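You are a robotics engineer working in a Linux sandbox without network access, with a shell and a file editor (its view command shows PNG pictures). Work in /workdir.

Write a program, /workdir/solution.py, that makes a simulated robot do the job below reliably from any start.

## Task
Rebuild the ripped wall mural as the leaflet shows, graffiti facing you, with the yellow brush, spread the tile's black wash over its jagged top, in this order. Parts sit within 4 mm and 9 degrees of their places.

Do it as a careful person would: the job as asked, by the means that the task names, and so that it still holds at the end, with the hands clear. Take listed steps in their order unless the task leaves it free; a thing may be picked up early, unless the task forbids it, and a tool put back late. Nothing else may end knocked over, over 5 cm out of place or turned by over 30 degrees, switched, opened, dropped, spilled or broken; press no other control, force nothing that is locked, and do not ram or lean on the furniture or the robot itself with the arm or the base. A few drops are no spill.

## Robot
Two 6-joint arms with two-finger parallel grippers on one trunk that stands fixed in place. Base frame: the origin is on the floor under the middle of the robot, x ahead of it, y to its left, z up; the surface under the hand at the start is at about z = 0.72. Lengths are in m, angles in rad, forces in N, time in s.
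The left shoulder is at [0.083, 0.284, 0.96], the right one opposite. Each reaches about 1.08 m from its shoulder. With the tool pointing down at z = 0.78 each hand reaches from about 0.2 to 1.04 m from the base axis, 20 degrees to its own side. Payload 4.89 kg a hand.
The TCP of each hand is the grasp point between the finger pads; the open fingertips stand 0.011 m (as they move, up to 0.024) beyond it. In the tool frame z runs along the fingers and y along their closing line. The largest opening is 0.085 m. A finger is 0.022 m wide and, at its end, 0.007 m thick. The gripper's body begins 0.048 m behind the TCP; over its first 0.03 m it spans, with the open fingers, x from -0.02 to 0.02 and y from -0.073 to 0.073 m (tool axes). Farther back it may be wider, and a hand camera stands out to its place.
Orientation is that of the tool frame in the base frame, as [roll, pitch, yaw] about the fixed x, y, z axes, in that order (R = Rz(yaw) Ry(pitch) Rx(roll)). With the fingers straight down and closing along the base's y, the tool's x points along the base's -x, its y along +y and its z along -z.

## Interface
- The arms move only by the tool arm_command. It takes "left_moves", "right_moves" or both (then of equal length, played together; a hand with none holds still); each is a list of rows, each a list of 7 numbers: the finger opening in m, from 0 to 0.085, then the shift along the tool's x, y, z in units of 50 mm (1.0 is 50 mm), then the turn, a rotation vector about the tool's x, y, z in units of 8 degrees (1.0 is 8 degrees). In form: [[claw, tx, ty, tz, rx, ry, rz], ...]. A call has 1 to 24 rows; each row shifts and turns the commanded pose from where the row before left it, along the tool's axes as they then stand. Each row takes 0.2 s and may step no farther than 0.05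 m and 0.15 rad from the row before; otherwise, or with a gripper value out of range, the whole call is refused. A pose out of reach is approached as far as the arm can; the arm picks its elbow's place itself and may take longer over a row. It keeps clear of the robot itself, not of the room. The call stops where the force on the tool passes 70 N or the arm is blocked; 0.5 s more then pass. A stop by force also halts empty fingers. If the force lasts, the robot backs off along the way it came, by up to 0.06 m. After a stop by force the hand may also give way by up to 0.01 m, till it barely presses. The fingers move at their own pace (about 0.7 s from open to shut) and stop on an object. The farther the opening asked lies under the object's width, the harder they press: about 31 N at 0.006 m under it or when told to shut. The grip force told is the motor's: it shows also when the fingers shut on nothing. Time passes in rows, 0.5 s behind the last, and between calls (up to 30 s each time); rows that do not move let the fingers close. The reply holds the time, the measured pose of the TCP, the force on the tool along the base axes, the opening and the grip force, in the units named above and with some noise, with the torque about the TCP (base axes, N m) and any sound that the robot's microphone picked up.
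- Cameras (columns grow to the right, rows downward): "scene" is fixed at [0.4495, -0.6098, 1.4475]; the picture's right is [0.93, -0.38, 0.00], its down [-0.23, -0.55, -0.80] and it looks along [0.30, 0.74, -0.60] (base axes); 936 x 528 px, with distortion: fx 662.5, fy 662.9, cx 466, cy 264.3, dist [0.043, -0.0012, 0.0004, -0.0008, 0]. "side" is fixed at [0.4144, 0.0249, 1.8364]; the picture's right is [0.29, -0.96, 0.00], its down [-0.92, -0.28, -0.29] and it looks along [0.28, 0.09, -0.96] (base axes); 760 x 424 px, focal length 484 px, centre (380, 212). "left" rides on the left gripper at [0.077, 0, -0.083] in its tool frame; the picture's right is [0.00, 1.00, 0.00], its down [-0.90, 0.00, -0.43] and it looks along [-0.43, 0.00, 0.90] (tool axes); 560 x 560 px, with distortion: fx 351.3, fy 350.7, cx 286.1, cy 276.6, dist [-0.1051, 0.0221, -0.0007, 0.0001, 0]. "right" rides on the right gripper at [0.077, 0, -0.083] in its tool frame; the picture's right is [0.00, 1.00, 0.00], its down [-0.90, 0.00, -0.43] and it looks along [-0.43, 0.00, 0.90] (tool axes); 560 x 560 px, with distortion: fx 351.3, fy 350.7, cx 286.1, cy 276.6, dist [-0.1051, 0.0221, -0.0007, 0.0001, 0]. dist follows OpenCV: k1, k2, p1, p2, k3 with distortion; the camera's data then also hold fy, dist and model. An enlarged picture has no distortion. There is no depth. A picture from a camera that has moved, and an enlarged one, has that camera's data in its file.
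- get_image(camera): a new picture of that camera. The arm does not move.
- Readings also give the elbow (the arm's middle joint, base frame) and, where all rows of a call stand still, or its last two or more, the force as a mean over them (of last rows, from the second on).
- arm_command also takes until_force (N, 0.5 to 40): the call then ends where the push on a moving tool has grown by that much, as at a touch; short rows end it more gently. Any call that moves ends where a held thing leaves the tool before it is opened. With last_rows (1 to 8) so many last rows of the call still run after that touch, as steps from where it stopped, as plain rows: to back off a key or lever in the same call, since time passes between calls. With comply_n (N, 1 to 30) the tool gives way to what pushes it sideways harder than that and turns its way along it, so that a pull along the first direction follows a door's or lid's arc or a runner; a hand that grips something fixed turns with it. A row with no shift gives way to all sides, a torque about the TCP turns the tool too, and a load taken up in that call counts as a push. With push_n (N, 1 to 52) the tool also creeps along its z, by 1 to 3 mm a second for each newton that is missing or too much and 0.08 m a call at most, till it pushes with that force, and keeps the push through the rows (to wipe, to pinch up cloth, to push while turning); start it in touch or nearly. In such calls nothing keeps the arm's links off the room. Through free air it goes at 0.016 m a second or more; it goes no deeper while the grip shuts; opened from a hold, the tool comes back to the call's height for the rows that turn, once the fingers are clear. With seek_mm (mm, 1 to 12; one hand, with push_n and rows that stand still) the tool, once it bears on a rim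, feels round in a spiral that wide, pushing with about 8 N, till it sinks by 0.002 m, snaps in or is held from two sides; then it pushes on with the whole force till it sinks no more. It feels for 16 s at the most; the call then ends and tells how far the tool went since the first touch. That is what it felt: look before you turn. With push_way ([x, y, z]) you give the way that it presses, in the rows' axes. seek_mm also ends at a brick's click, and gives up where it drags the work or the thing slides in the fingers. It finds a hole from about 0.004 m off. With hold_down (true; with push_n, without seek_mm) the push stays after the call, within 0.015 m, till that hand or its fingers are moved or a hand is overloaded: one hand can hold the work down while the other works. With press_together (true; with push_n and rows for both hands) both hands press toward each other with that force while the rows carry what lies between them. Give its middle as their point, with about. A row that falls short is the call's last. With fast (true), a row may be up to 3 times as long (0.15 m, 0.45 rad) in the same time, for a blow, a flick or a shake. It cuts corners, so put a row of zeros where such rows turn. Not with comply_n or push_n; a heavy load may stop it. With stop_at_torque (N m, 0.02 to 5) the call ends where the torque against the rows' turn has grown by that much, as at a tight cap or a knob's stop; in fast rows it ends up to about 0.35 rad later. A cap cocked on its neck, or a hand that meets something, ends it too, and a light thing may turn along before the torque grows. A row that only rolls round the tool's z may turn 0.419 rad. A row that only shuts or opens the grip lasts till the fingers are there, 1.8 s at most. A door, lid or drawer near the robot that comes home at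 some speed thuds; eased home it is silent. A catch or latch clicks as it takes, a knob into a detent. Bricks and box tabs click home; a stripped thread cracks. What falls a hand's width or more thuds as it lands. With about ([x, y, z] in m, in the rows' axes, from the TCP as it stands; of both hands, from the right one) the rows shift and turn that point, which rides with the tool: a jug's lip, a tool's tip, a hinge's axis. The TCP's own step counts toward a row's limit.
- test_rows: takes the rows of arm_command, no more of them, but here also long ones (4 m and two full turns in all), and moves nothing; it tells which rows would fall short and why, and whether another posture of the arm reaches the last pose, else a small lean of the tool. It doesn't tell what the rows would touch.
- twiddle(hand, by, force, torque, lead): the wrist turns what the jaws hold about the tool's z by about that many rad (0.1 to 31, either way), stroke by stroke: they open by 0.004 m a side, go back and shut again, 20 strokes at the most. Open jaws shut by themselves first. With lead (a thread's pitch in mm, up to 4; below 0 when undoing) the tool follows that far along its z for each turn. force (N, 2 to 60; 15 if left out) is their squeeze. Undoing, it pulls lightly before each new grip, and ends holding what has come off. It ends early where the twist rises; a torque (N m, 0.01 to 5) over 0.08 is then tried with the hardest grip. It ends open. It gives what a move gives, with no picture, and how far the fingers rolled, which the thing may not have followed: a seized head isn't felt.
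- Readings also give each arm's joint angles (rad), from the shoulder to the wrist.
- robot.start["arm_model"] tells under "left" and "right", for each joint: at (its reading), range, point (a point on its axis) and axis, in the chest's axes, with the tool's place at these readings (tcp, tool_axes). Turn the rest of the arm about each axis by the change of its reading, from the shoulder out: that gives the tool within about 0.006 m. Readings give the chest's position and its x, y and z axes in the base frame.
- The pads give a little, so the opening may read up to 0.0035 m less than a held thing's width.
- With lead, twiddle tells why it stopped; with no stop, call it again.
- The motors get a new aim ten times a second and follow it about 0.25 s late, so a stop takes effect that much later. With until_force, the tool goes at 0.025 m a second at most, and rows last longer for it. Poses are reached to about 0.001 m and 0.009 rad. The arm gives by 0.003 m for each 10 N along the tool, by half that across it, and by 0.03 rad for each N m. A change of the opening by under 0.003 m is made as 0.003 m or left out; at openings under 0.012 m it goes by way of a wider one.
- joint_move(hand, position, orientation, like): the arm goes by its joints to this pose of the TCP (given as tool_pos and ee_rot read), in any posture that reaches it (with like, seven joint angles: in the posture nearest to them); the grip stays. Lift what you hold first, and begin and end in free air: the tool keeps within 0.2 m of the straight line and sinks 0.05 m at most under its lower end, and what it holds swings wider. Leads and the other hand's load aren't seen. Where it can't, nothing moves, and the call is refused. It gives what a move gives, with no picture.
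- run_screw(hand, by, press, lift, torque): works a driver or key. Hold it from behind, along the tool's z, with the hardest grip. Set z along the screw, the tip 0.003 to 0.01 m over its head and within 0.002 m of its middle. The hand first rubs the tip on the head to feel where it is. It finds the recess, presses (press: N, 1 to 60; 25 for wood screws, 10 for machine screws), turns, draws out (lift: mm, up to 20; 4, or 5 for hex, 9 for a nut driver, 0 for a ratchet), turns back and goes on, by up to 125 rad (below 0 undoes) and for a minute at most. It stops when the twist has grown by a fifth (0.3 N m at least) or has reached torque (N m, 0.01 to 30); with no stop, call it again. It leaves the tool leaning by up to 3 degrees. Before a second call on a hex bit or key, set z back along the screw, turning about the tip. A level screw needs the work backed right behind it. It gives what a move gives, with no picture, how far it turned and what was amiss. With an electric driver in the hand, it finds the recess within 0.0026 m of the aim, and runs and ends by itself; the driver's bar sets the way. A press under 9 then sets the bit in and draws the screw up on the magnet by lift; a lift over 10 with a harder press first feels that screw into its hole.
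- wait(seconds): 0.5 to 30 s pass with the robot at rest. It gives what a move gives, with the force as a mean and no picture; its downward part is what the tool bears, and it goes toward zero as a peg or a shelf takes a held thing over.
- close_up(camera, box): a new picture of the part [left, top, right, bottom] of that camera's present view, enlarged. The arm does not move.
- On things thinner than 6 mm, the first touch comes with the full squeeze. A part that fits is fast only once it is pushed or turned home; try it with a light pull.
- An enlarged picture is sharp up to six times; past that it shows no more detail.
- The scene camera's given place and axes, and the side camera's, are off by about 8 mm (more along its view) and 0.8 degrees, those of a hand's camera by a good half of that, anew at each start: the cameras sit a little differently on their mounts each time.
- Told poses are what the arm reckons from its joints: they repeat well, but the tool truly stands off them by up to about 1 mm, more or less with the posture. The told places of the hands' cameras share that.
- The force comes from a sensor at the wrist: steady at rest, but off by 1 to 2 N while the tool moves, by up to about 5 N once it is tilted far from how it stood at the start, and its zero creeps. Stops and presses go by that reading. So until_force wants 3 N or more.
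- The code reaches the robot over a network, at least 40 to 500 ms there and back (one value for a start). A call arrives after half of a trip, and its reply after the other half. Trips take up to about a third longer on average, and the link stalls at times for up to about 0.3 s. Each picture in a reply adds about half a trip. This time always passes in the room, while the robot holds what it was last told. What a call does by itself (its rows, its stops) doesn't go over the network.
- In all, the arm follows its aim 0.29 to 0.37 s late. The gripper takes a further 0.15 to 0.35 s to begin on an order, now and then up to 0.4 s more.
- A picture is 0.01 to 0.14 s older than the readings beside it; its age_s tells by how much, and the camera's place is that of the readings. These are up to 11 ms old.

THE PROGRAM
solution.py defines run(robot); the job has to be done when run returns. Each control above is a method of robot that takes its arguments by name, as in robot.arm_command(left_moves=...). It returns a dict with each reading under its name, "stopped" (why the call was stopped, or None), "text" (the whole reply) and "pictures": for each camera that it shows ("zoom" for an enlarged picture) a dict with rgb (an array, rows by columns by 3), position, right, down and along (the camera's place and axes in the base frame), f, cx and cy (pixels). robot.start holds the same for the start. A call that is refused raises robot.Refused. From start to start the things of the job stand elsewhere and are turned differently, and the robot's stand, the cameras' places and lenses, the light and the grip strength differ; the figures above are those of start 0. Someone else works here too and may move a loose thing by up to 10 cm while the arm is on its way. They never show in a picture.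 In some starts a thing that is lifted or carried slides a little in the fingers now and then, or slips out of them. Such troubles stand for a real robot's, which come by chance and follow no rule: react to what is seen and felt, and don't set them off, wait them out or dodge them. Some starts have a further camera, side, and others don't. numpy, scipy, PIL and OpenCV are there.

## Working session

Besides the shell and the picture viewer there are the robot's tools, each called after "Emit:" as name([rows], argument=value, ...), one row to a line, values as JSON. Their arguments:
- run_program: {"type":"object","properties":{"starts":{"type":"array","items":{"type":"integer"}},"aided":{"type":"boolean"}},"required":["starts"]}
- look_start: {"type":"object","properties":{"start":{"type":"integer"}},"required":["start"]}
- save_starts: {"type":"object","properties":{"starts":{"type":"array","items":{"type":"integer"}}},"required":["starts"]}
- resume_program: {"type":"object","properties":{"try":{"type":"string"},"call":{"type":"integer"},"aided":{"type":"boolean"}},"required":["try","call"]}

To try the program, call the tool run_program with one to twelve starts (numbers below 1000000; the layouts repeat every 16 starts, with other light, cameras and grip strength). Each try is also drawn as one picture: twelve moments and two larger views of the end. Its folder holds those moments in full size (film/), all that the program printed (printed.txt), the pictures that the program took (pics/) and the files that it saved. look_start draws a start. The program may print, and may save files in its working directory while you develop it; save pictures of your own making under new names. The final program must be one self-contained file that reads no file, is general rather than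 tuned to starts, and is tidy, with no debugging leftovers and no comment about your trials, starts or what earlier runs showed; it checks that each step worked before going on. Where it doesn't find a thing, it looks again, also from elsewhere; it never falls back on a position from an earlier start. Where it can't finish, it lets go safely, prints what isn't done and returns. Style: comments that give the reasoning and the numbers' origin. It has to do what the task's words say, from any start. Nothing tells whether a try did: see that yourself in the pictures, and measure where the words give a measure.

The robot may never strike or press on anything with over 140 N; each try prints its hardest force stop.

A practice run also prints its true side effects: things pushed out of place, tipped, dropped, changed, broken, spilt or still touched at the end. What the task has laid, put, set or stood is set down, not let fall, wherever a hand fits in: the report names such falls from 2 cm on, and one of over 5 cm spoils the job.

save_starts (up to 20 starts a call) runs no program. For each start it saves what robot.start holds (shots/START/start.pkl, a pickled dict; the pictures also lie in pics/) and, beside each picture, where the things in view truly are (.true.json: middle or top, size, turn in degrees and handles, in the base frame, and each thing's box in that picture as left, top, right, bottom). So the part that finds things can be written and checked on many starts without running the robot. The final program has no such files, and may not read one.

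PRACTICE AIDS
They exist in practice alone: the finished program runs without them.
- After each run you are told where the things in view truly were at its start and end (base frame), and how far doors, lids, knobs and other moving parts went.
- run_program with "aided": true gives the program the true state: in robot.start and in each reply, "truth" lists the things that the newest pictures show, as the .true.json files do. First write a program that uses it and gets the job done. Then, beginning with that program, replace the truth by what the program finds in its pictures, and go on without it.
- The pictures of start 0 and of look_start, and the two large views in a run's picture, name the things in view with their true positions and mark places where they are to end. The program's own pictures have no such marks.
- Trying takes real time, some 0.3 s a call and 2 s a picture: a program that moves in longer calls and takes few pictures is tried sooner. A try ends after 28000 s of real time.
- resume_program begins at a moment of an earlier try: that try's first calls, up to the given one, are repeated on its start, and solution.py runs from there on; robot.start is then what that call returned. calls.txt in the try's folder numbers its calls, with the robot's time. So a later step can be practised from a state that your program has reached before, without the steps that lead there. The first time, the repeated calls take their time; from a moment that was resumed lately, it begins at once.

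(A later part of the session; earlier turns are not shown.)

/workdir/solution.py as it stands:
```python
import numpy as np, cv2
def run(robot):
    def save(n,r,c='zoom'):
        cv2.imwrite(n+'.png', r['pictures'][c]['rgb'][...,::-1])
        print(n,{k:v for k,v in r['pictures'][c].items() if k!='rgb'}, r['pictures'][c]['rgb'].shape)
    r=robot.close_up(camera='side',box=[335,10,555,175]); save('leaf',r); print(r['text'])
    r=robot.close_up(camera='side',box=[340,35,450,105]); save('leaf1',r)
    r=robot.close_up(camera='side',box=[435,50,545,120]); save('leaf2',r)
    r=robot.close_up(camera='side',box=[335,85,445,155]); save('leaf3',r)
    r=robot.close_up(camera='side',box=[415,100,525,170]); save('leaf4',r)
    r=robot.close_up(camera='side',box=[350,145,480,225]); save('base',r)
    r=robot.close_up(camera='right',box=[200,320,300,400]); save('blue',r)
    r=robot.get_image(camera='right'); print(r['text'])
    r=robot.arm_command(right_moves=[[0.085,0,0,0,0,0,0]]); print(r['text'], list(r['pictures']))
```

Emit:
run_program(starts=[0], aided=true)

```text
start 0: the program ran to its end; ended at 2 s after 9 calls; force stops 0; side effects: none; picture: runs/002_start0/film.png
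truly, at the start (base frame, m): blue wall piece middle [0.794, -0.175, 0.743], turned -102.0 degrees; green wall piece middle [0.799, 0.329, 0.744], turned -120.0 degrees; red wall piece middle [0.727, 0.179, 0.741], turned -86.0 degrees; purple wall piece middle [0.641, 0.205, 0.741], turned -171.0 degrees; yellow wall piece middle [0.891, 0.487, 0.741], turned 83.0 degrees; small wall piece middle [0.977, -0.193, 0.736], turned 72.0 degrees; jagged wall top middle [0.67, 0.357, 0.748], turned 4.0 degrees; yellow brush middle [0.642, 0.015, 0.744], turned -125.0 degrees; wash tile middle [0.65, -0.2, 0.724], turned -87.0 degrees; brush rest middle [0.648, 0.023, 0.732], turned -125.0 degrees; mould plate middle [0.71, -0.342, 0.75], turned -90.0 degrees; mould plate middle [0.71, -0.386, 0.75], turned -90.0 degrees
truly, at the end (base frame, m): blue wall piece middle [0.794, -0.175, 0.743], turned -102.0 degrees; green wall piece middle [0.799, 0.329, 0.744], turned -120.0 degrees; red wall piece middle [0.727, 0.179, 0.741], turned -86.0 degrees; purple wall piece middle [0.641, 0.205, 0.741], turned -171.0 degrees; yellow wall piece middle [0.891, 0.487, 0.741], turned 83.0 degrees; small wall piece middle [0.977, -0.193, 0.736], turned 72.0 degrees; jagged wall top middle [0.67, 0.357, 0.748], turned 4.0 degrees; yellow brush middle [0.642, 0.015, 0.744], turned -125.0 degrees; wash tile middle [0.65, -0.2, 0.724], turned -87.0 degrees; brush rest middle [0.648, 0.023, 0.732], turned -125.0 degrees; mould plate middle [0.71, -0.342, 0.75], turned -90.0 degrees; mould plate middle [0.71, -0.386, 0.75], turned -90.0 degrees
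: 213.0, 'cy': 519.1, 'age_s': 0.099} (424, 760, 3)
2.57 times; it has an f, cx and cy of its own
leaf1 {'position': array([0.4144, 0.0249, 1.8364]), 'right': array([ 0.2945, -0.9556,  0.    ]), 'down': array([-0.915 , -0.282 , -0.2885]), 'along': array([ 0.2757,  0.085 , -0.9575]), 'f': 2932.5, 'cx': 289.1, 'cy': 1072.1, 'age_s': 0.105} (424, 760, 3)
leaf2 {'position': array([0.4144, 0.0249, 1.8364]), 'right': array([ 0.2945, -0.9556,  0.    ]), 'down': array([-0.915 , -0.282 , -0.2885]), 'along': array([ 0.2757,  0.085 , -0.9575]), 'f': 2932.5, 'cx': -286.3, 'cy': 981.3, 'age_s': 0.091} (424, 760, 3)
leaf3 {'position': array([0.4144, 0.0249, 1.8364]), 'right': array([ 0.2945, -0.9556,  0.    ]), 'down': array([-0.915 , -0.282 , -0.2885]), 'along': array([ 0.2757,  0.085 , -0.9575]), 'f': 2932.5, 'cx': 319.4, 'cy': 769.3, 'age_s': 0.111} (424, 760, 3)
leaf4 {'position': array([0.4144, 0.0249, 1.8364]), 'right': array([ 0.2945, -0.9556,  0.    ]), 'down': array([-0.915 , -0.282 , -0.2885]), 'along': array([ 0.2757,  0.085 , -0.9575]), 'f': 2932.5, 'cx': -165.1, 'cy': 678.4, 'age_s': 0.083} (424, 760, 3)
base {'position': array([0.4144, 0.0249, 1.8364]), 'right': array([ 0.2945, -0.9556,  0.    ]), 'down': array([-0.915 , -0.282 , -0.2885]), 'along': array([ 0.2757,  0.085 , -0.9575]), 'f': 2566.0, 'cx': 194.5, 'cy': 355.1, 'age_s': 0.103} (424, 760, 3)
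blue {'position': array([ 0.4723, -0.113 ,  1.1349]), 'right': array([0.0011, 1.    , 0.001 ]), 'down': array([ 0.9023, -0.0015,  0.4311]), 'along': array([ 4.311e-01,  5.000e-04, -9.023e-01]), 'f': 1930.2, 'cx': 482.7, 'cy': -186.3, 'age_s': 0.089} (560, 560, 3)
taken
t: 2.0
left_tool_pos: [0.534, 0.3641, 1.128]
left_ee_rot: [3.142, -0.002, 3.142]
left_contact_force: [0.0, -0.1, 0.0]
left_mean force: [-0.07, 0.06, -0.06]
left_torque: [0.01, -0.01, 0.0]
left_gripper_width: 0.0852
left_grip_force: 0.1
left_joint angles: [-0.168, -0.079, 0.0, 1.684, 1.604, 1.573, -0.166]
left_elbow: [0.0281, 0.4081, 1.384]
right_tool_pos: [0.5491, -0.1127, 1.0531]
right_ee_rot: [-3.141, 0.0, -3.141]
right_contact_force: [0.1, 0.0, -0.2]
right_mean force: [-0.01, 0.0, -0.04]
right_torque: [-0.01, 0.02, 0.01]
right_gripper_width: 0.0852
right_grip_force: 0.0
right_joint angles: [0.326, 0.187, 0.0, 1.597, 1.784, 1.571, 0.326]
right_elbow: [0.132, -0.3882, 1.3779]
right joints allow a turn about the tool's z of: [2.618, -3.316]
chest position: [0.0002, -0.0, 0.96]
chest axes: [[1.0, 0.0, 0.0], [0.0, 1.0, 0.0], [0.0, 0.0, 1.0]] []
```

```bash
cd /workdir; ls -R runs/002_start0; cat runs/002_start0/calls.txt; cd runs/002_start0; python3 -c "
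import cv2,numpy as np,glob
f=lambda n: cv2.imread(glob.glob('**/'+n+'.png',recursive=True)[0])
cv2.imwrite('/workdir/pics/a.png',np.vstack([np.hstack([f('leaf1'),f('leaf2')]),np.hstack([f('leaf3'),f('leaf4')]),np.hstack([f('base'),cv2.resize(f('blue'),(424,424)),np.zeros((424,336,3),np.uint8)])]))"
```

```text
runs/002_start0:
base.png
blue.png
calls.txt
film
film.png
leaf.png
leaf1.png
leaf2.png
leaf3.png
leaf4.png
pics
printed.txt
solution.py

runs/002_start0/film:
00_0s.png
01_0s.png
02_0s.png
03_0s.png
04_0s.png
05_0s.png
06_2s.png
07_2s.png
08_2s.png
09_2s.png
10_2s.png
11_2s.png

runs/002_start0/pics:
000_left.json
000_left.png
000_right.json
000_right.png
000_scene.json
000_scene.png
000_side.json
000_side.png
001_zoom.json
001_zoom.png
002_zoom.json
002_zoom.png
003_zoom.json
003_zoom.png
004_zoom.json
004_zoom.png
005_zoom.json
005_zoom.png
006_zoom.json
006_zoom.png
007_zoom.json
007_zoom.png
008_right.json
008_right.png
1 0.1 s close_up
2 0.2 s close_up
3 0.4 s close_up
4 0.5 s close_up
5 0.6 s close_up
6 0.8 s close_up
7 0.9 s close_up
8 1.0 s get_image
9 2.0 s arm_command
```

View /workdir/pics/a.png

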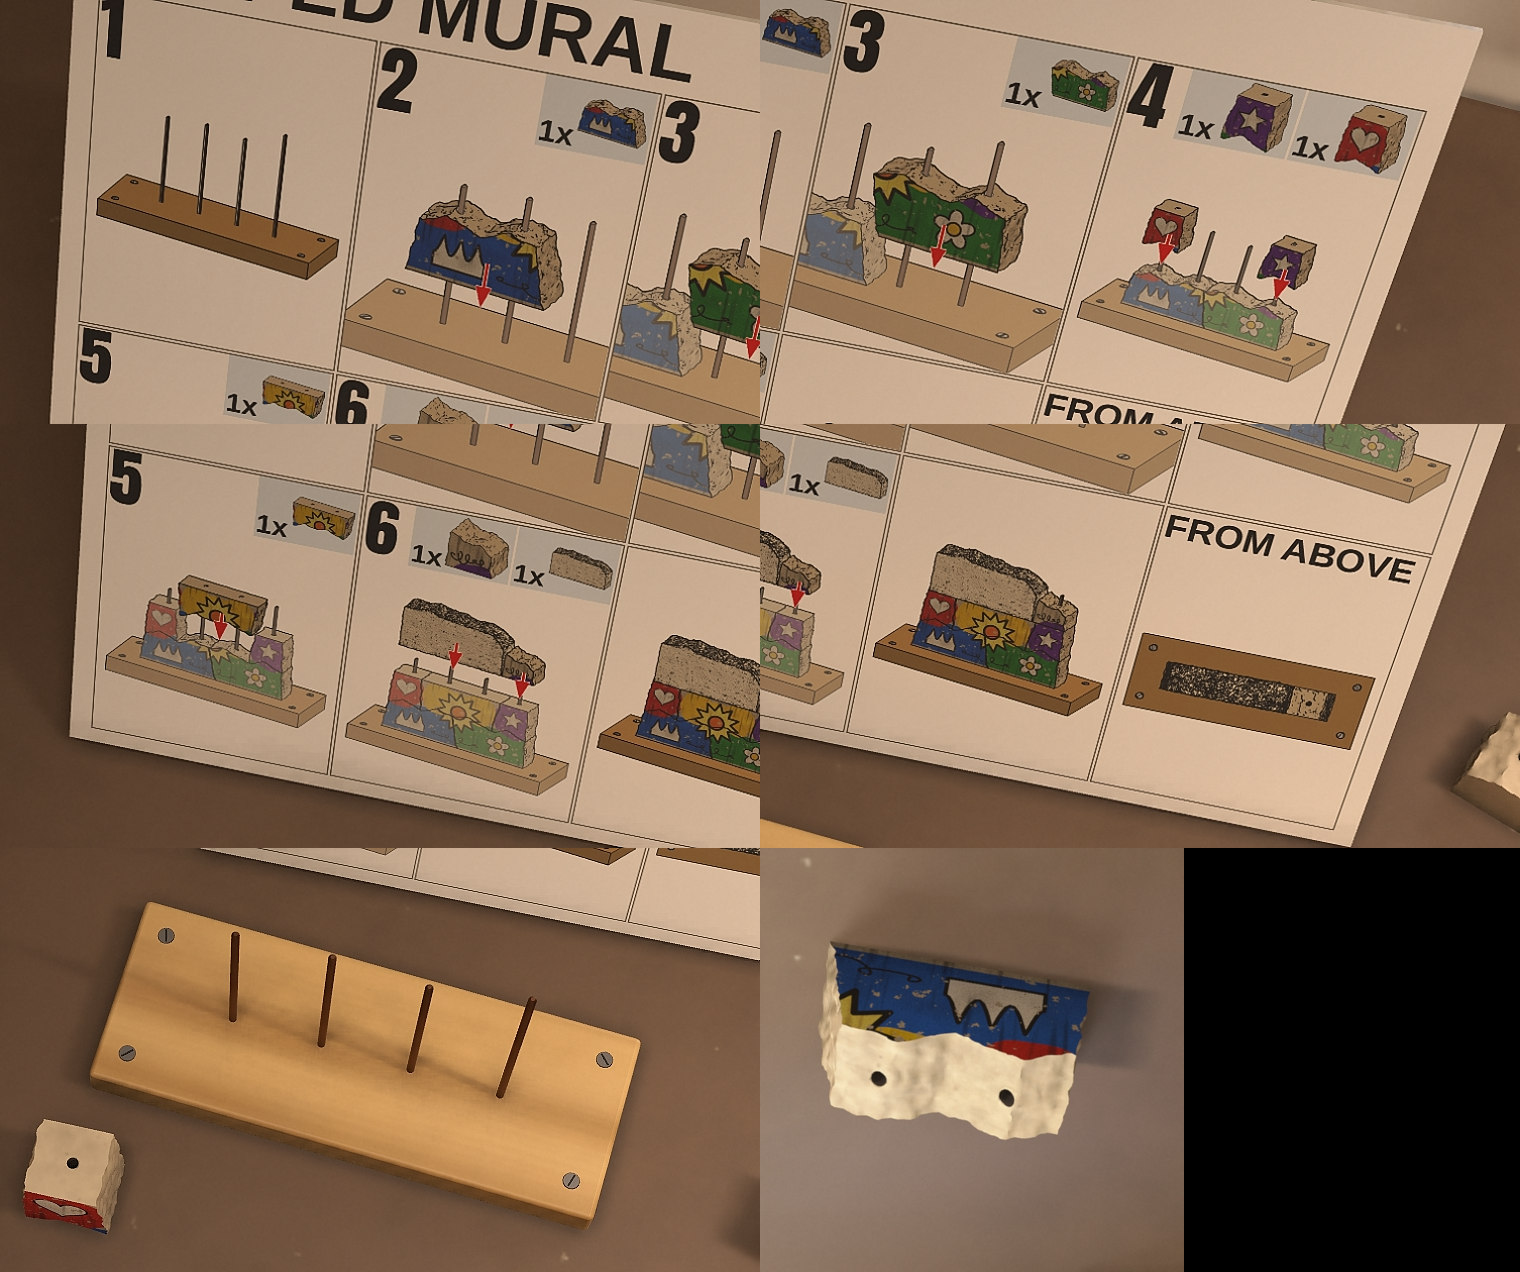

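View /workdir/runs/002_start0/film.png

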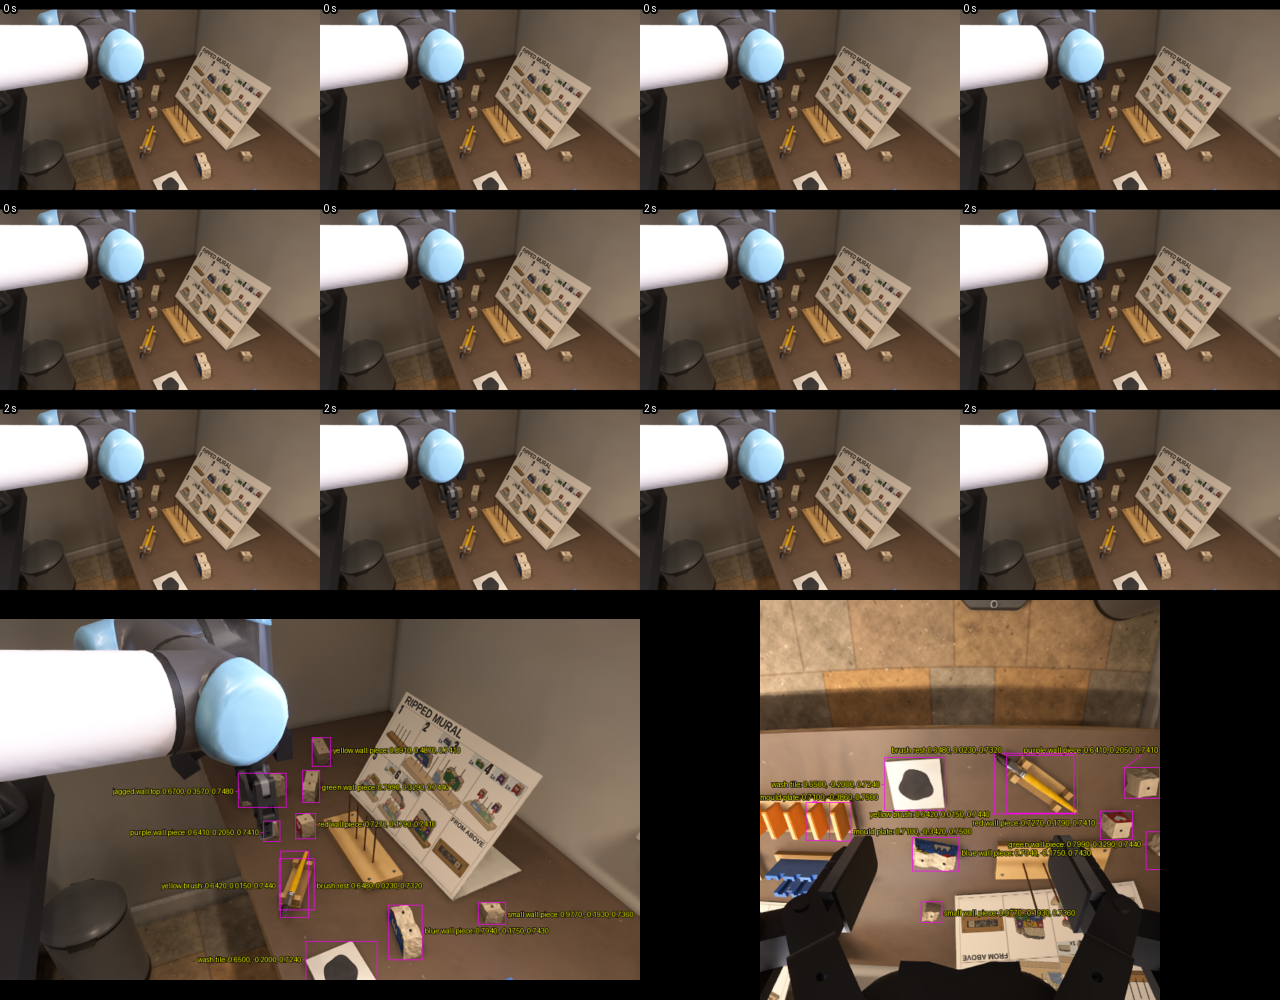

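```bash
mkdir -p /workdir/dev; cd /workdir; cat > dev/lib0.py <<'E'
import numpy as np, cv2, pickle
from scipy.spatial.transform import Rotation as Rot
DOWN=np.diag([-1.,1.,-1.])
def rv(v): return Rot.from_rotvec(np.asarray(v,float)).as_matrix()
def Rz(a): return rv([0,0,a])
def Ry(a): return rv([0,a,0])
def ori(yaw,tilt=0.): return Rz(yaw)@DOWN@Ry(tilt)
CAMP=np.array([0.077,0,-0.083])
class Kin:
    def __init__(s,m,chest):
        s.at=np.array(m['at']); s.rng=np.array(m['range']); s.pt=np.array(m['point'])+chest; s.ax=np.array(m['axis'])
        s.p=np.array(m['tcp'])+chest; s.R=np.array(m['tool_axes']).T
    def fk(s,q):
        R=np.eye(3); t=np.zeros(3); P=[];A=[]
        for i in range(7):
            P.append(R@s.pt[i]+t); A.append(R@s.ax[i])
            r=rv(s.ax[i]*(q[i]-s.at[i]))
            t=t+R@(s.pt[i]-r@s.pt[i]); R=R@r
        return R@s.p+t,R@s.R,np.array(P),np.array(A)
class Bot:
    def __init__(s,robot):
        s.r=robot; s.last=robot.start; s.log=[]; s.w={'left':0.085,'right':0.085}
    def pose(s,h):
        return np.array(s.last[h+'_tool_pos']),Rot.from_euler('xyz',s.last[h+'_ee_rot']).as_matrix()
    def split(s,h,R):
        z=R[:,2]; ax=np.cross([0,0,-1],z); n=np.linalg.norm(ax)
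        lean=ax/n*np.arctan2(n,-z[2]) if n>1e-9 else np.zeros(3)
        M=rv(-lean)@R@DOWN
        return lean,np.arctan2(M[1,0],M[0,0])
    def go(s,h,p,R=None,w=None,step=0.045,n=None,extra=0,**kw):
        p0,R0=s.pose(h); p=np.array(p,float)
        if R is None: R=R0
        if w is not None: s.w[h]=w
        l0,y0=s.split(h,R0); l1,y1=s.split(h,R)
        if n is None: n=int(max(1,np.ceil(np.linalg.norm(p-p0)/step),np.ceil((abs(y1-y0)+np.linalg.norm(l1-l0))/0.14)))
        rows=[];pp,RR=p0,R0
        for i in range(1,n+1):
            u=i/n; pn=p0+(p-p0)*u; Rn=rv(l0+(l1-l0)*u)@Rz(y0+(y1-y0)*u)@DOWN
            rows.append([s.w[h],*(RR.T@(pn-pp)/0.05),*(Rot.from_matrix(RR.T@Rn).as_rotvec()/np.radians(8))]); pp,RR=pn,Rn
        rows+=[[s.w[h],0,0,0,0,0,0]]*extra
        rows=[[float(x) for x in r] for r in rows]
        for i in range(0,len(rows),24):
            s.last=s.r.arm_command(**{h+'_moves':rows[i:i+24]},**kw)
            if s.last['stopped']: break
        pm,Rm=s.pose(h)
        print('go',h,np.round(p,4),'err mm',np.round((pm-p)*1000,1),'rot',np.round(Rot.from_matrix(Rm@R.T).as_rotvec(),4),'F',s.last[h+'_contact_force'],'w',s.last[h+'_gripper_width'],s.last['stopped'] or '','t',s.last['t'])
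        return s.last
    def cam_at(s,h,target,dist,yaw,tilt=0.,off=0.):
        "camera `dist` from the target, which lies `off` rad above the optical axis"
        R=ori(yaw,tilt); a=np.radians(25.46)-off
        d=R@np.array([-np.sin(a),0,np.cos(a)])
        return np.array(target)-d*dist-R@CAMP,R
    def shot(s,h,name,target=None,zoom=1):
        if target is None: r=s.r.get_image(camera=h); pic=r['pictures'][h]
        else:
            p,R=s.pose(h); v=R.T@(np.array(target)-p)-CAMP
            c=np.array([v[1],v@[-.9029,0,-.4299],v@[-.4299,0,.9029]]); x=c[:2]/c[2]; r2=x@x
            u=x*(1-.1051*r2+.0221*r2*r2)*351+[286,277]; hw=280/zoom
            u=np.clip(u,hw,560-hw)
            r=s.r.close_up(camera=h,box=[float(u[0]-hw),float(u[1]-hw),float(u[0]+hw),float(u[1]+hw)]); pic=r['pictures']['zoom']
        s.log.append(dict(name=name,hand=h,pic=pic,last={k:v for k,v in s.last.items() if k not in('pictures','arm_model')},truth=r.get('truth')))
        return pic
    def save(s): pickle.dump(s.log,open('log.pkl','wb'))
E
cat > dev/ex1.py <<'E'
def run(robot):
    b=Bot(robot)
    T={t['name'].split()[0]+t['name'].split()[1][0]:t for t in robot.start['truth']} if isinstance(robot.start['truth'],list) else None
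    print(T.keys())
    b.go('right',[0.5,-0.45,1.05],ori(0))
    for n in ['purplew','redw','jaggedw','greenw','yelloww']:
        t=T[n]; c=np.array(t['centre'])
        for k in range(4):
            yaw=(np.radians(t['yaw'])+k*np.pi/2+np.pi)%(2*np.pi)-np.pi
            yaw=np.clip(yaw,-2.7,2.7)
            p,R=b.cam_at('left',c,0.24,yaw,np.radians(-10) if abs(yaw)<1.7 else 0)
            b.go('left',p,R)
            b.shot('left',f'{n}_{k}',c,4 if t['size'][0]<0.05 else 2.6)
    c=np.array([0.8,0.04,0.78])
    for yaw in (-2,-1.57,-0.8,0,0.8,1.3):
        p,R=b.cam_at('left',c,0.3,yaw,0,0.15)
        b.go('left',p,R); b.shot('left',f'base_{yaw}',c,2)
    b.go('left',[0.5,0.4,1.05],ori(0))
    for n in ['bluew','smallw']:
        t=T[n]; c=np.array(t['centre'])
        for k in range(4):
            yaw=(np.radians(t['yaw'])+k*np.pi/2+np.pi)%(2*np.pi)-np.pi
            yaw=np.clip(yaw,-2.7,2.7)
            p,R=b.cam_at('right',c,0.24,yaw,np.radians(-10) if abs(yaw)<1.7 else 0)
            b.go('right',p,R)
            b.shot('right',f'{n}_{k}',c,4 if t['size'][0]<0.05 else 2.6)
    for n in ['yellowb','washt']:
        c=np.array(T[n]['centre'])
        for yaw in (0,1.2):
            p,R=b.cam_at('right',c,0.26,yaw,0,0.1)
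            b.go('right',p,R); b.shot('right',f'{n}_{yaw}',c,1.8)
    b.save()
E
cat dev/lib0.py dev/ex1.py > solution.py; python3 -c "
import numpy as np
exec(open('dev/lib0.py').read())
print(ori(0,0.3))"
```

```text
[[-0.95533649  0.         -0.29552021]
 [ 0.          1.          0.        ]
 [ 0.29552021  0.         -0.95533649]]
```

Emit:
run_program(starts=[0], aided=true)

```text
start 0: the program ran to its end; ended at 140 s after 83 calls; force stops 0; side effects: none; picture: runs/003_start0/film.png
truly, at the start (base frame, m): blue wall piece middle [0.794, -0.175, 0.743], turned -102.0 degrees; green wall piece middle [0.799, 0.329, 0.744], turned -120.0 degrees; red wall piece middle [0.727, 0.179, 0.741], turned -86.0 degrees; purple wall piece middle [0.641, 0.205, 0.741], turned -171.0 degrees; yellow wall piece middle [0.891, 0.487, 0.741], turned 83.0 degrees; small wall piece middle [0.977, -0.193, 0.736], turned 72.0 degrees; jagged wall top middle [0.67, 0.357, 0.748], turned 4.0 degrees; yellow brush middle [0.642, 0.015, 0.744], turned -125.0 degrees; wash tile middle [0.65, -0.2, 0.724], turned -87.0 degrees; brush rest middle [0.648, 0.023, 0.732], turned -125.0 degrees; mould plate middle [0.71, -0.342, 0.75], turned -90.0 degrees; mould plate middle [0.71, -0.386, 0.75], turned -90.0 degrees
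truly, at the end (base frame, m): blue wall piece middle [0.794, -0.175, 0.743], turned -102.0 degrees; green wall piece middle [0.799, 0.329, 0.744], turned -120.0 degrees; red wall piece middle [0.727, 0.179, 0.741], turned -86.0 degrees; purple wall piece middle [0.641, 0.205, 0.741], turned -171.0 degrees; yellow wall piece middle [0.891, 0.487, 0.741], turned 83.0 degrees; small wall piece middle [0.977, -0.193, 0.736], turned 72.0 degrees; jagged wall top middle [0.67, 0.357, 0.748], turned 4.0 degrees; yellow brush middle [0.642, 0.015, 0.744], turned -125.0 degrees; wash tile middle [0.65, -0.2, 0.724], turned -87.0 degrees; mould plate middle [0.71, -0.342, 0.75], turned -90.0 degrees; mould plate middle [0.71, -0.386, 0.75], turned -90.0 degrees; mould plate middle [0.71, -0.43, 0.75], turned -90.0 degrees; plate holder middle [0.71, -0.43, 0.727], turned -90.0 degrees; brush rest middle [0.648, 0.023, 0.732], turned -125.0 degrees; mould plate middle [0.71, -0.474, 0.75], turned -90.0 degrees; mould side middle [0.826, -0.43, 0.756], turned -90.0 degrees
easured one t 85.8
go left [0.8424 0.493  0.8681] err mm [ 0.2 -0.8  0.7] rot [-0.0016 -0.0003 -0.0007] F [0.1, -0.3, 0.3] w 0.0852  t 88.7
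go left [0.8042 0.0491 0.9841] err mm [ 0.2  0.9 -0.9] rot [ 0.0039 -0.0035 -0.0006] F [-0.4, -0.4, 0.8] w 0.0852  t 92.6
go left [0.8    0.05   0.9841] err mm [ 0.3 -0.8  0. ] rot [-0.002   0.0056  0.0004] F [-0.4, -0.2, 0.3] w 0.0852  t 94.2
go left [0.793  0.0472 0.9841] err mm [-0.4  0.6 -0.2] rot [-0.0039  0.0012  0.0004] F [0.1, -0.1, 0.1] w 0.0852  t 96.3
go left [0.79   0.04   0.9841] err mm [-0.1 -0.8 -0.3] rot [ 0.0016 -0.002  -0.0004] F [0.0, 0.6, 0.7] w 0.0852  t 98.3
go left [0.793  0.0328 0.9841] err mm [0.3 0.1 0.4] rot [ 0.0033 -0.001  -0.0024] F [-0.8, 0.0, 0.6] w 0.0852  t 100.4
go left [0.7973 0.0303 0.9841] err mm [-0.2 -0.  -0.2] rot [-0.0015  0.0021  0.0036] F [-0.8, 0.3, 0.5] w 0.0852  t 102.0
go left [0.5  0.4  1.05] err mm [-0.3  0.  -0.7] rot [-0.0016 -0.004   0.0004] F [-0.2, -1.0, 0.3] w 0.0852  t 105.3
go right [ 0.7994 -0.1494  0.8767] err mm [-0.2  0.2 -0.3] rot [-0.0001 -0.0006 -0.0034] F [-0.2, -0.1, -0.1] w 0.0852  t 108.8
go right [ 0.7461 -0.1648  0.8701] err mm [ 0.3 -0.3  0.4] rot [-0.0008  0.0038  0.0036] F [0.1, 0.2, -0.4] w 0.0852  t 112.3
go right [ 0.7838 -0.2229  0.8701] err mm [-0.6  0.  -0.6] rot [ 0.0005 -0.0047  0.0004] F [0.2, 0.2, -0.5] w 0.0852  t 115.8
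go right [ 0.8177 -0.1862  0.8767] err mm [-0.1  0.2  0.5] rot [ 0.0006 -0.0025  0.0006] F [-0.3, -0.8, -0.2] w 0.0852  t 118.9
go right [ 0.9619 -0.2396  0.8631] err mm [-0.3  0.1 -0.5] rot [-0.001   0.002  -0.0018] F [0.0, -0.5, -0.2] w 0.0852  t 122.1
go right [ 1.0007 -0.2042  0.8697] err mm [-30.2 -27.1  -5.3] rot [ 0.1365  0.0302 -1.0788] F [0.2, 0.0, -0.1] w 0.0852  t 123.8
go right [ 0.9851 -0.1681  0.8697] err mm [-17.4 -62.2  -6.1] rot [-0.0521 -0.1835  2.8961] F [0.3, -0.1, -0.4] w 0.0852  t 126.4
go right [ 0.9304 -0.1779  0.8631] err mm [-0.2  0.4  0.7] rot [ 0.0032 -0.0015 -0.0028] F [0.0, -0.6, -0.6] w 0.0852  t 129.7
go right [0.6312 0.015  0.9057] err mm [-0.2 -0.9  0.4] rot [-0.0046 -0.      0.0004] F [-0.1, -0.2, -0.3] w 0.0852  t 132.1
go right [0.6381 0.005  0.9057] err mm [-0.2  0.2  0.5] rot [0.0024 0.0008 0.0006] F [-0.1, 0.1, 0.1] w 0.0852  t 134.8
go right [ 0.6392 -0.2     0.8857] err mm [ 0.7  0.1 -0.7] rot [0.0016 0.     0.0016] F [-0.3, 0.2, -0.2] w 0.0852  t 137.4
go right [ 0.6461 -0.21    0.8857] err mm [-0.2 -0.1 -0.2] rot [ 0.0013  0.0033 -0.0004] F [-0.3, 0.1, -0.2] w 0.0852  t 140.1
```

```bash
cd /workdir; head -24 runs/003_start0/printed.txt | cut -c1-220; cat > dev/mont.py <<'E'
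import sys,pickle,cv2,numpy as np
def mont(ims,names,out,cols=4,sz=400):
    o=[]
    for im,n in zip(ims,names):
        im=cv2.resize(im,(sz,int(sz*im.shape[0]/im.shape[1])),interpolation=cv2.INTER_AREA).copy()
        cv2.putText(im,str(n),(5,20),0,0.6,(0,255,0),2); o.append(im)
    h=max(i.shape[0] for i in o); o=[np.pad(i,((0,h-i.shape[0]),(0,0),(0,0))) for i in o]
    while len(o)%cols: o.append(np.zeros_like(o[0]))
    cv2.imwrite(out,np.vstack([np.hstack(o[i:i+cols]) for i in range(0,len(o),cols)]))
if __name__=='__main__':
    L=pickle.load(open(sys.argv[1],'rb'))[int(sys.argv[2]):int(sys.argv[3])]
    mont([l['pic']['rgb'][...,::-1] for l in L],[l['name'] for l in L],sys.argv[4])
E
python3 dev/mont.py runs/003_start0/log.pkl 0 20 pics/a.png; python3 dev/mont.py runs/003_start0/log.pkl 20 40 pics/b.png
```

```text
dict_keys(['bluew', 'greenw', 'redw', 'purplew', 'yelloww', 'smallw', 'jaggedw', 'yellowb', 'washt', 'brushr', 'mouldp'])
go right [ 0.5  -0.45  1.05] err mm [ 0.2 -0.1 -0.2] rot [ 0.0036 -0.002   0.0004] F [0.3, 0.0, -0.1] w 0.0852  t 2.4
go left [0.6647 0.2162 0.8747] err mm [-0.2  0.5 -1. ] rot [ 0.0027 -0.0043  0.0004] F [-0.4, -0.1, 0.7] w 0.0852  t 7.2
go left [0.6333 0.2534 0.8681] err mm [ 0.7 -0.6  0.1] rot [-0.0012  0.0044 -0.0007] F [-0.5, -1.1, 0.7] w 0.0852  t 10.2
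go left [0.5926 0.1973 0.8681] err mm [-0.2  0.9  0.5] rot [-0.0018  0.0013 -0.0038] F [0.0, 0.0, 0.5] w 0.0852  t 13.9
go left [0.6451 0.1792 0.8747] err mm [-0.3 -0.7 -0.5] rot [ 0.0001 -0.0004  0.0047] F [-0.9, 0.1, 1.0] w 0.0852  t 17.4
go left [0.7236 0.2279 0.8681] err mm [0.3 0.5 1.1] rot [-0.0014 -0.0017 -0.0013] F [-0.9, -0.8, 1.5] w 0.0852  t 24.0
go left [0.6781 0.1756 0.8681] err mm [-0.6  0.2 -0.2] rot [0.0034 0.0018 0.0004] F [0.2, -0.4, 0.6] w 0.0852  t 27.4
go left [0.7304 0.1301 0.8681] err mm [ 0.4 -0.6  0.9] rot [0.0004 0.0004 0.0001] F [-0.2, 0.4, 0.2] w 0.0852  t 30.9
go left [0.7507 0.1902 0.8747] err mm [-0.1  0.  -0.3] rot [-0.0014 -0.0007  0.0004] F [-0.4, -0.6, 1.0] w 0.0852  t 39.1
go left [0.6211 0.3536 0.8751] err mm [ 0.4  0.6 -0.5] rot [-0.0034 -0.0017 -0.0058] F [0.2, -0.6, 0.7] w 0.0852  t 44.4
go left [0.6734 0.3081 0.8751] err mm [ 0.4 -0.2  0.7] rot [0.0014 0.0005 0.0071] F [0.2, 0.4, -0.2] w 0.0852  t 48.0
go left [0.6937 0.3682 0.8817] err mm [ 0.1  0.6 -0.3] rot [-0.0004 -0.0002 -0.0056] F [-1.0, -0.7, 0.6] w 0.0852  t 56.2
go left [0.6666 0.4059 0.8751] err mm [-0.6 -0.3 -0. ] rot [-0.0004 -0.0006 -0.0015] F [-0.5, -0.6, 1.1] w 0.0852  t 59.1
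go left [0.8121 0.3517 0.8777] err mm [ 0.1 -0.2  0.2] rot [0.0018 0.0031 0.0018] F [-0.8, -0.4, 0.3] w 0.0852  t 61.1
go left [0.7566 0.3535 0.8711] err mm [ 0.5  0.8 -0.1] rot [ 0.0016 -0.0003  0.0043] F [-0.2, -1.1, 0.5] w 0.0852  t 64.6
go left [0.7745 0.2866 0.8711] err mm [-0.2 -0.7  0.3] rot [-0.0031 -0.0023 -0.0042] F [0.5, 0.6, -0.2] w 0.0852  t 68.0
go left [0.8217 0.3159 0.8777] err mm [ 0.   0.8 -0.4] rot [0.0068 0.0007 0.0056] F [-1.0, -0.9, 0.8] w 0.0852  t 71.5
go left [0.885  0.4384 0.8681] err mm [-0.  -1.2 -0.4] rot [-0.0073  0.0025 -0.0068] F [-0.2, -0.3, 0.2] w 0.0852  t 74.4
go left [0.9147 0.4758 0.8747] err mm [-0.1  0.9  0.1] rot [ 0.0038 -0.0051  0.0036] F [-0.8, -0.8, 0.3] w 0.0852  t 77.4
go left [0.897  0.5356 0.8681] err mm [  4.2 -32.8   1.5] rot [0.0335 0.0694 0.4521] F [-0.8, -0.3, 0.8] w 0.0852 stopped in row 8 (left hand): the arm was blocked (forearm on something outside); the commanded pose is no
go left [0.8424 0.493  0.8681] err mm [ 0.2 -0.8  0.7] rot [-0.0016 -0.0003 -0.0007] F [0.1, -0.3, 0.3] w 0.0852  t 88.7
go left [0.8042 0.0491 0.9841] err mm [ 0.2  0.9 -0.9] rot [ 0.0039 -0.0035 -0.0006] F [-0.4, -0.4, 0.8] w 0.0852  t 92.6
go left [0.8    0.05   0.9841] err mm [ 0.3 -0.8  0. ] rot [-0.002   0.0056  0.0004] F [-0.4, -0.2, 0.3] w 0.0852  t 94.2
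```

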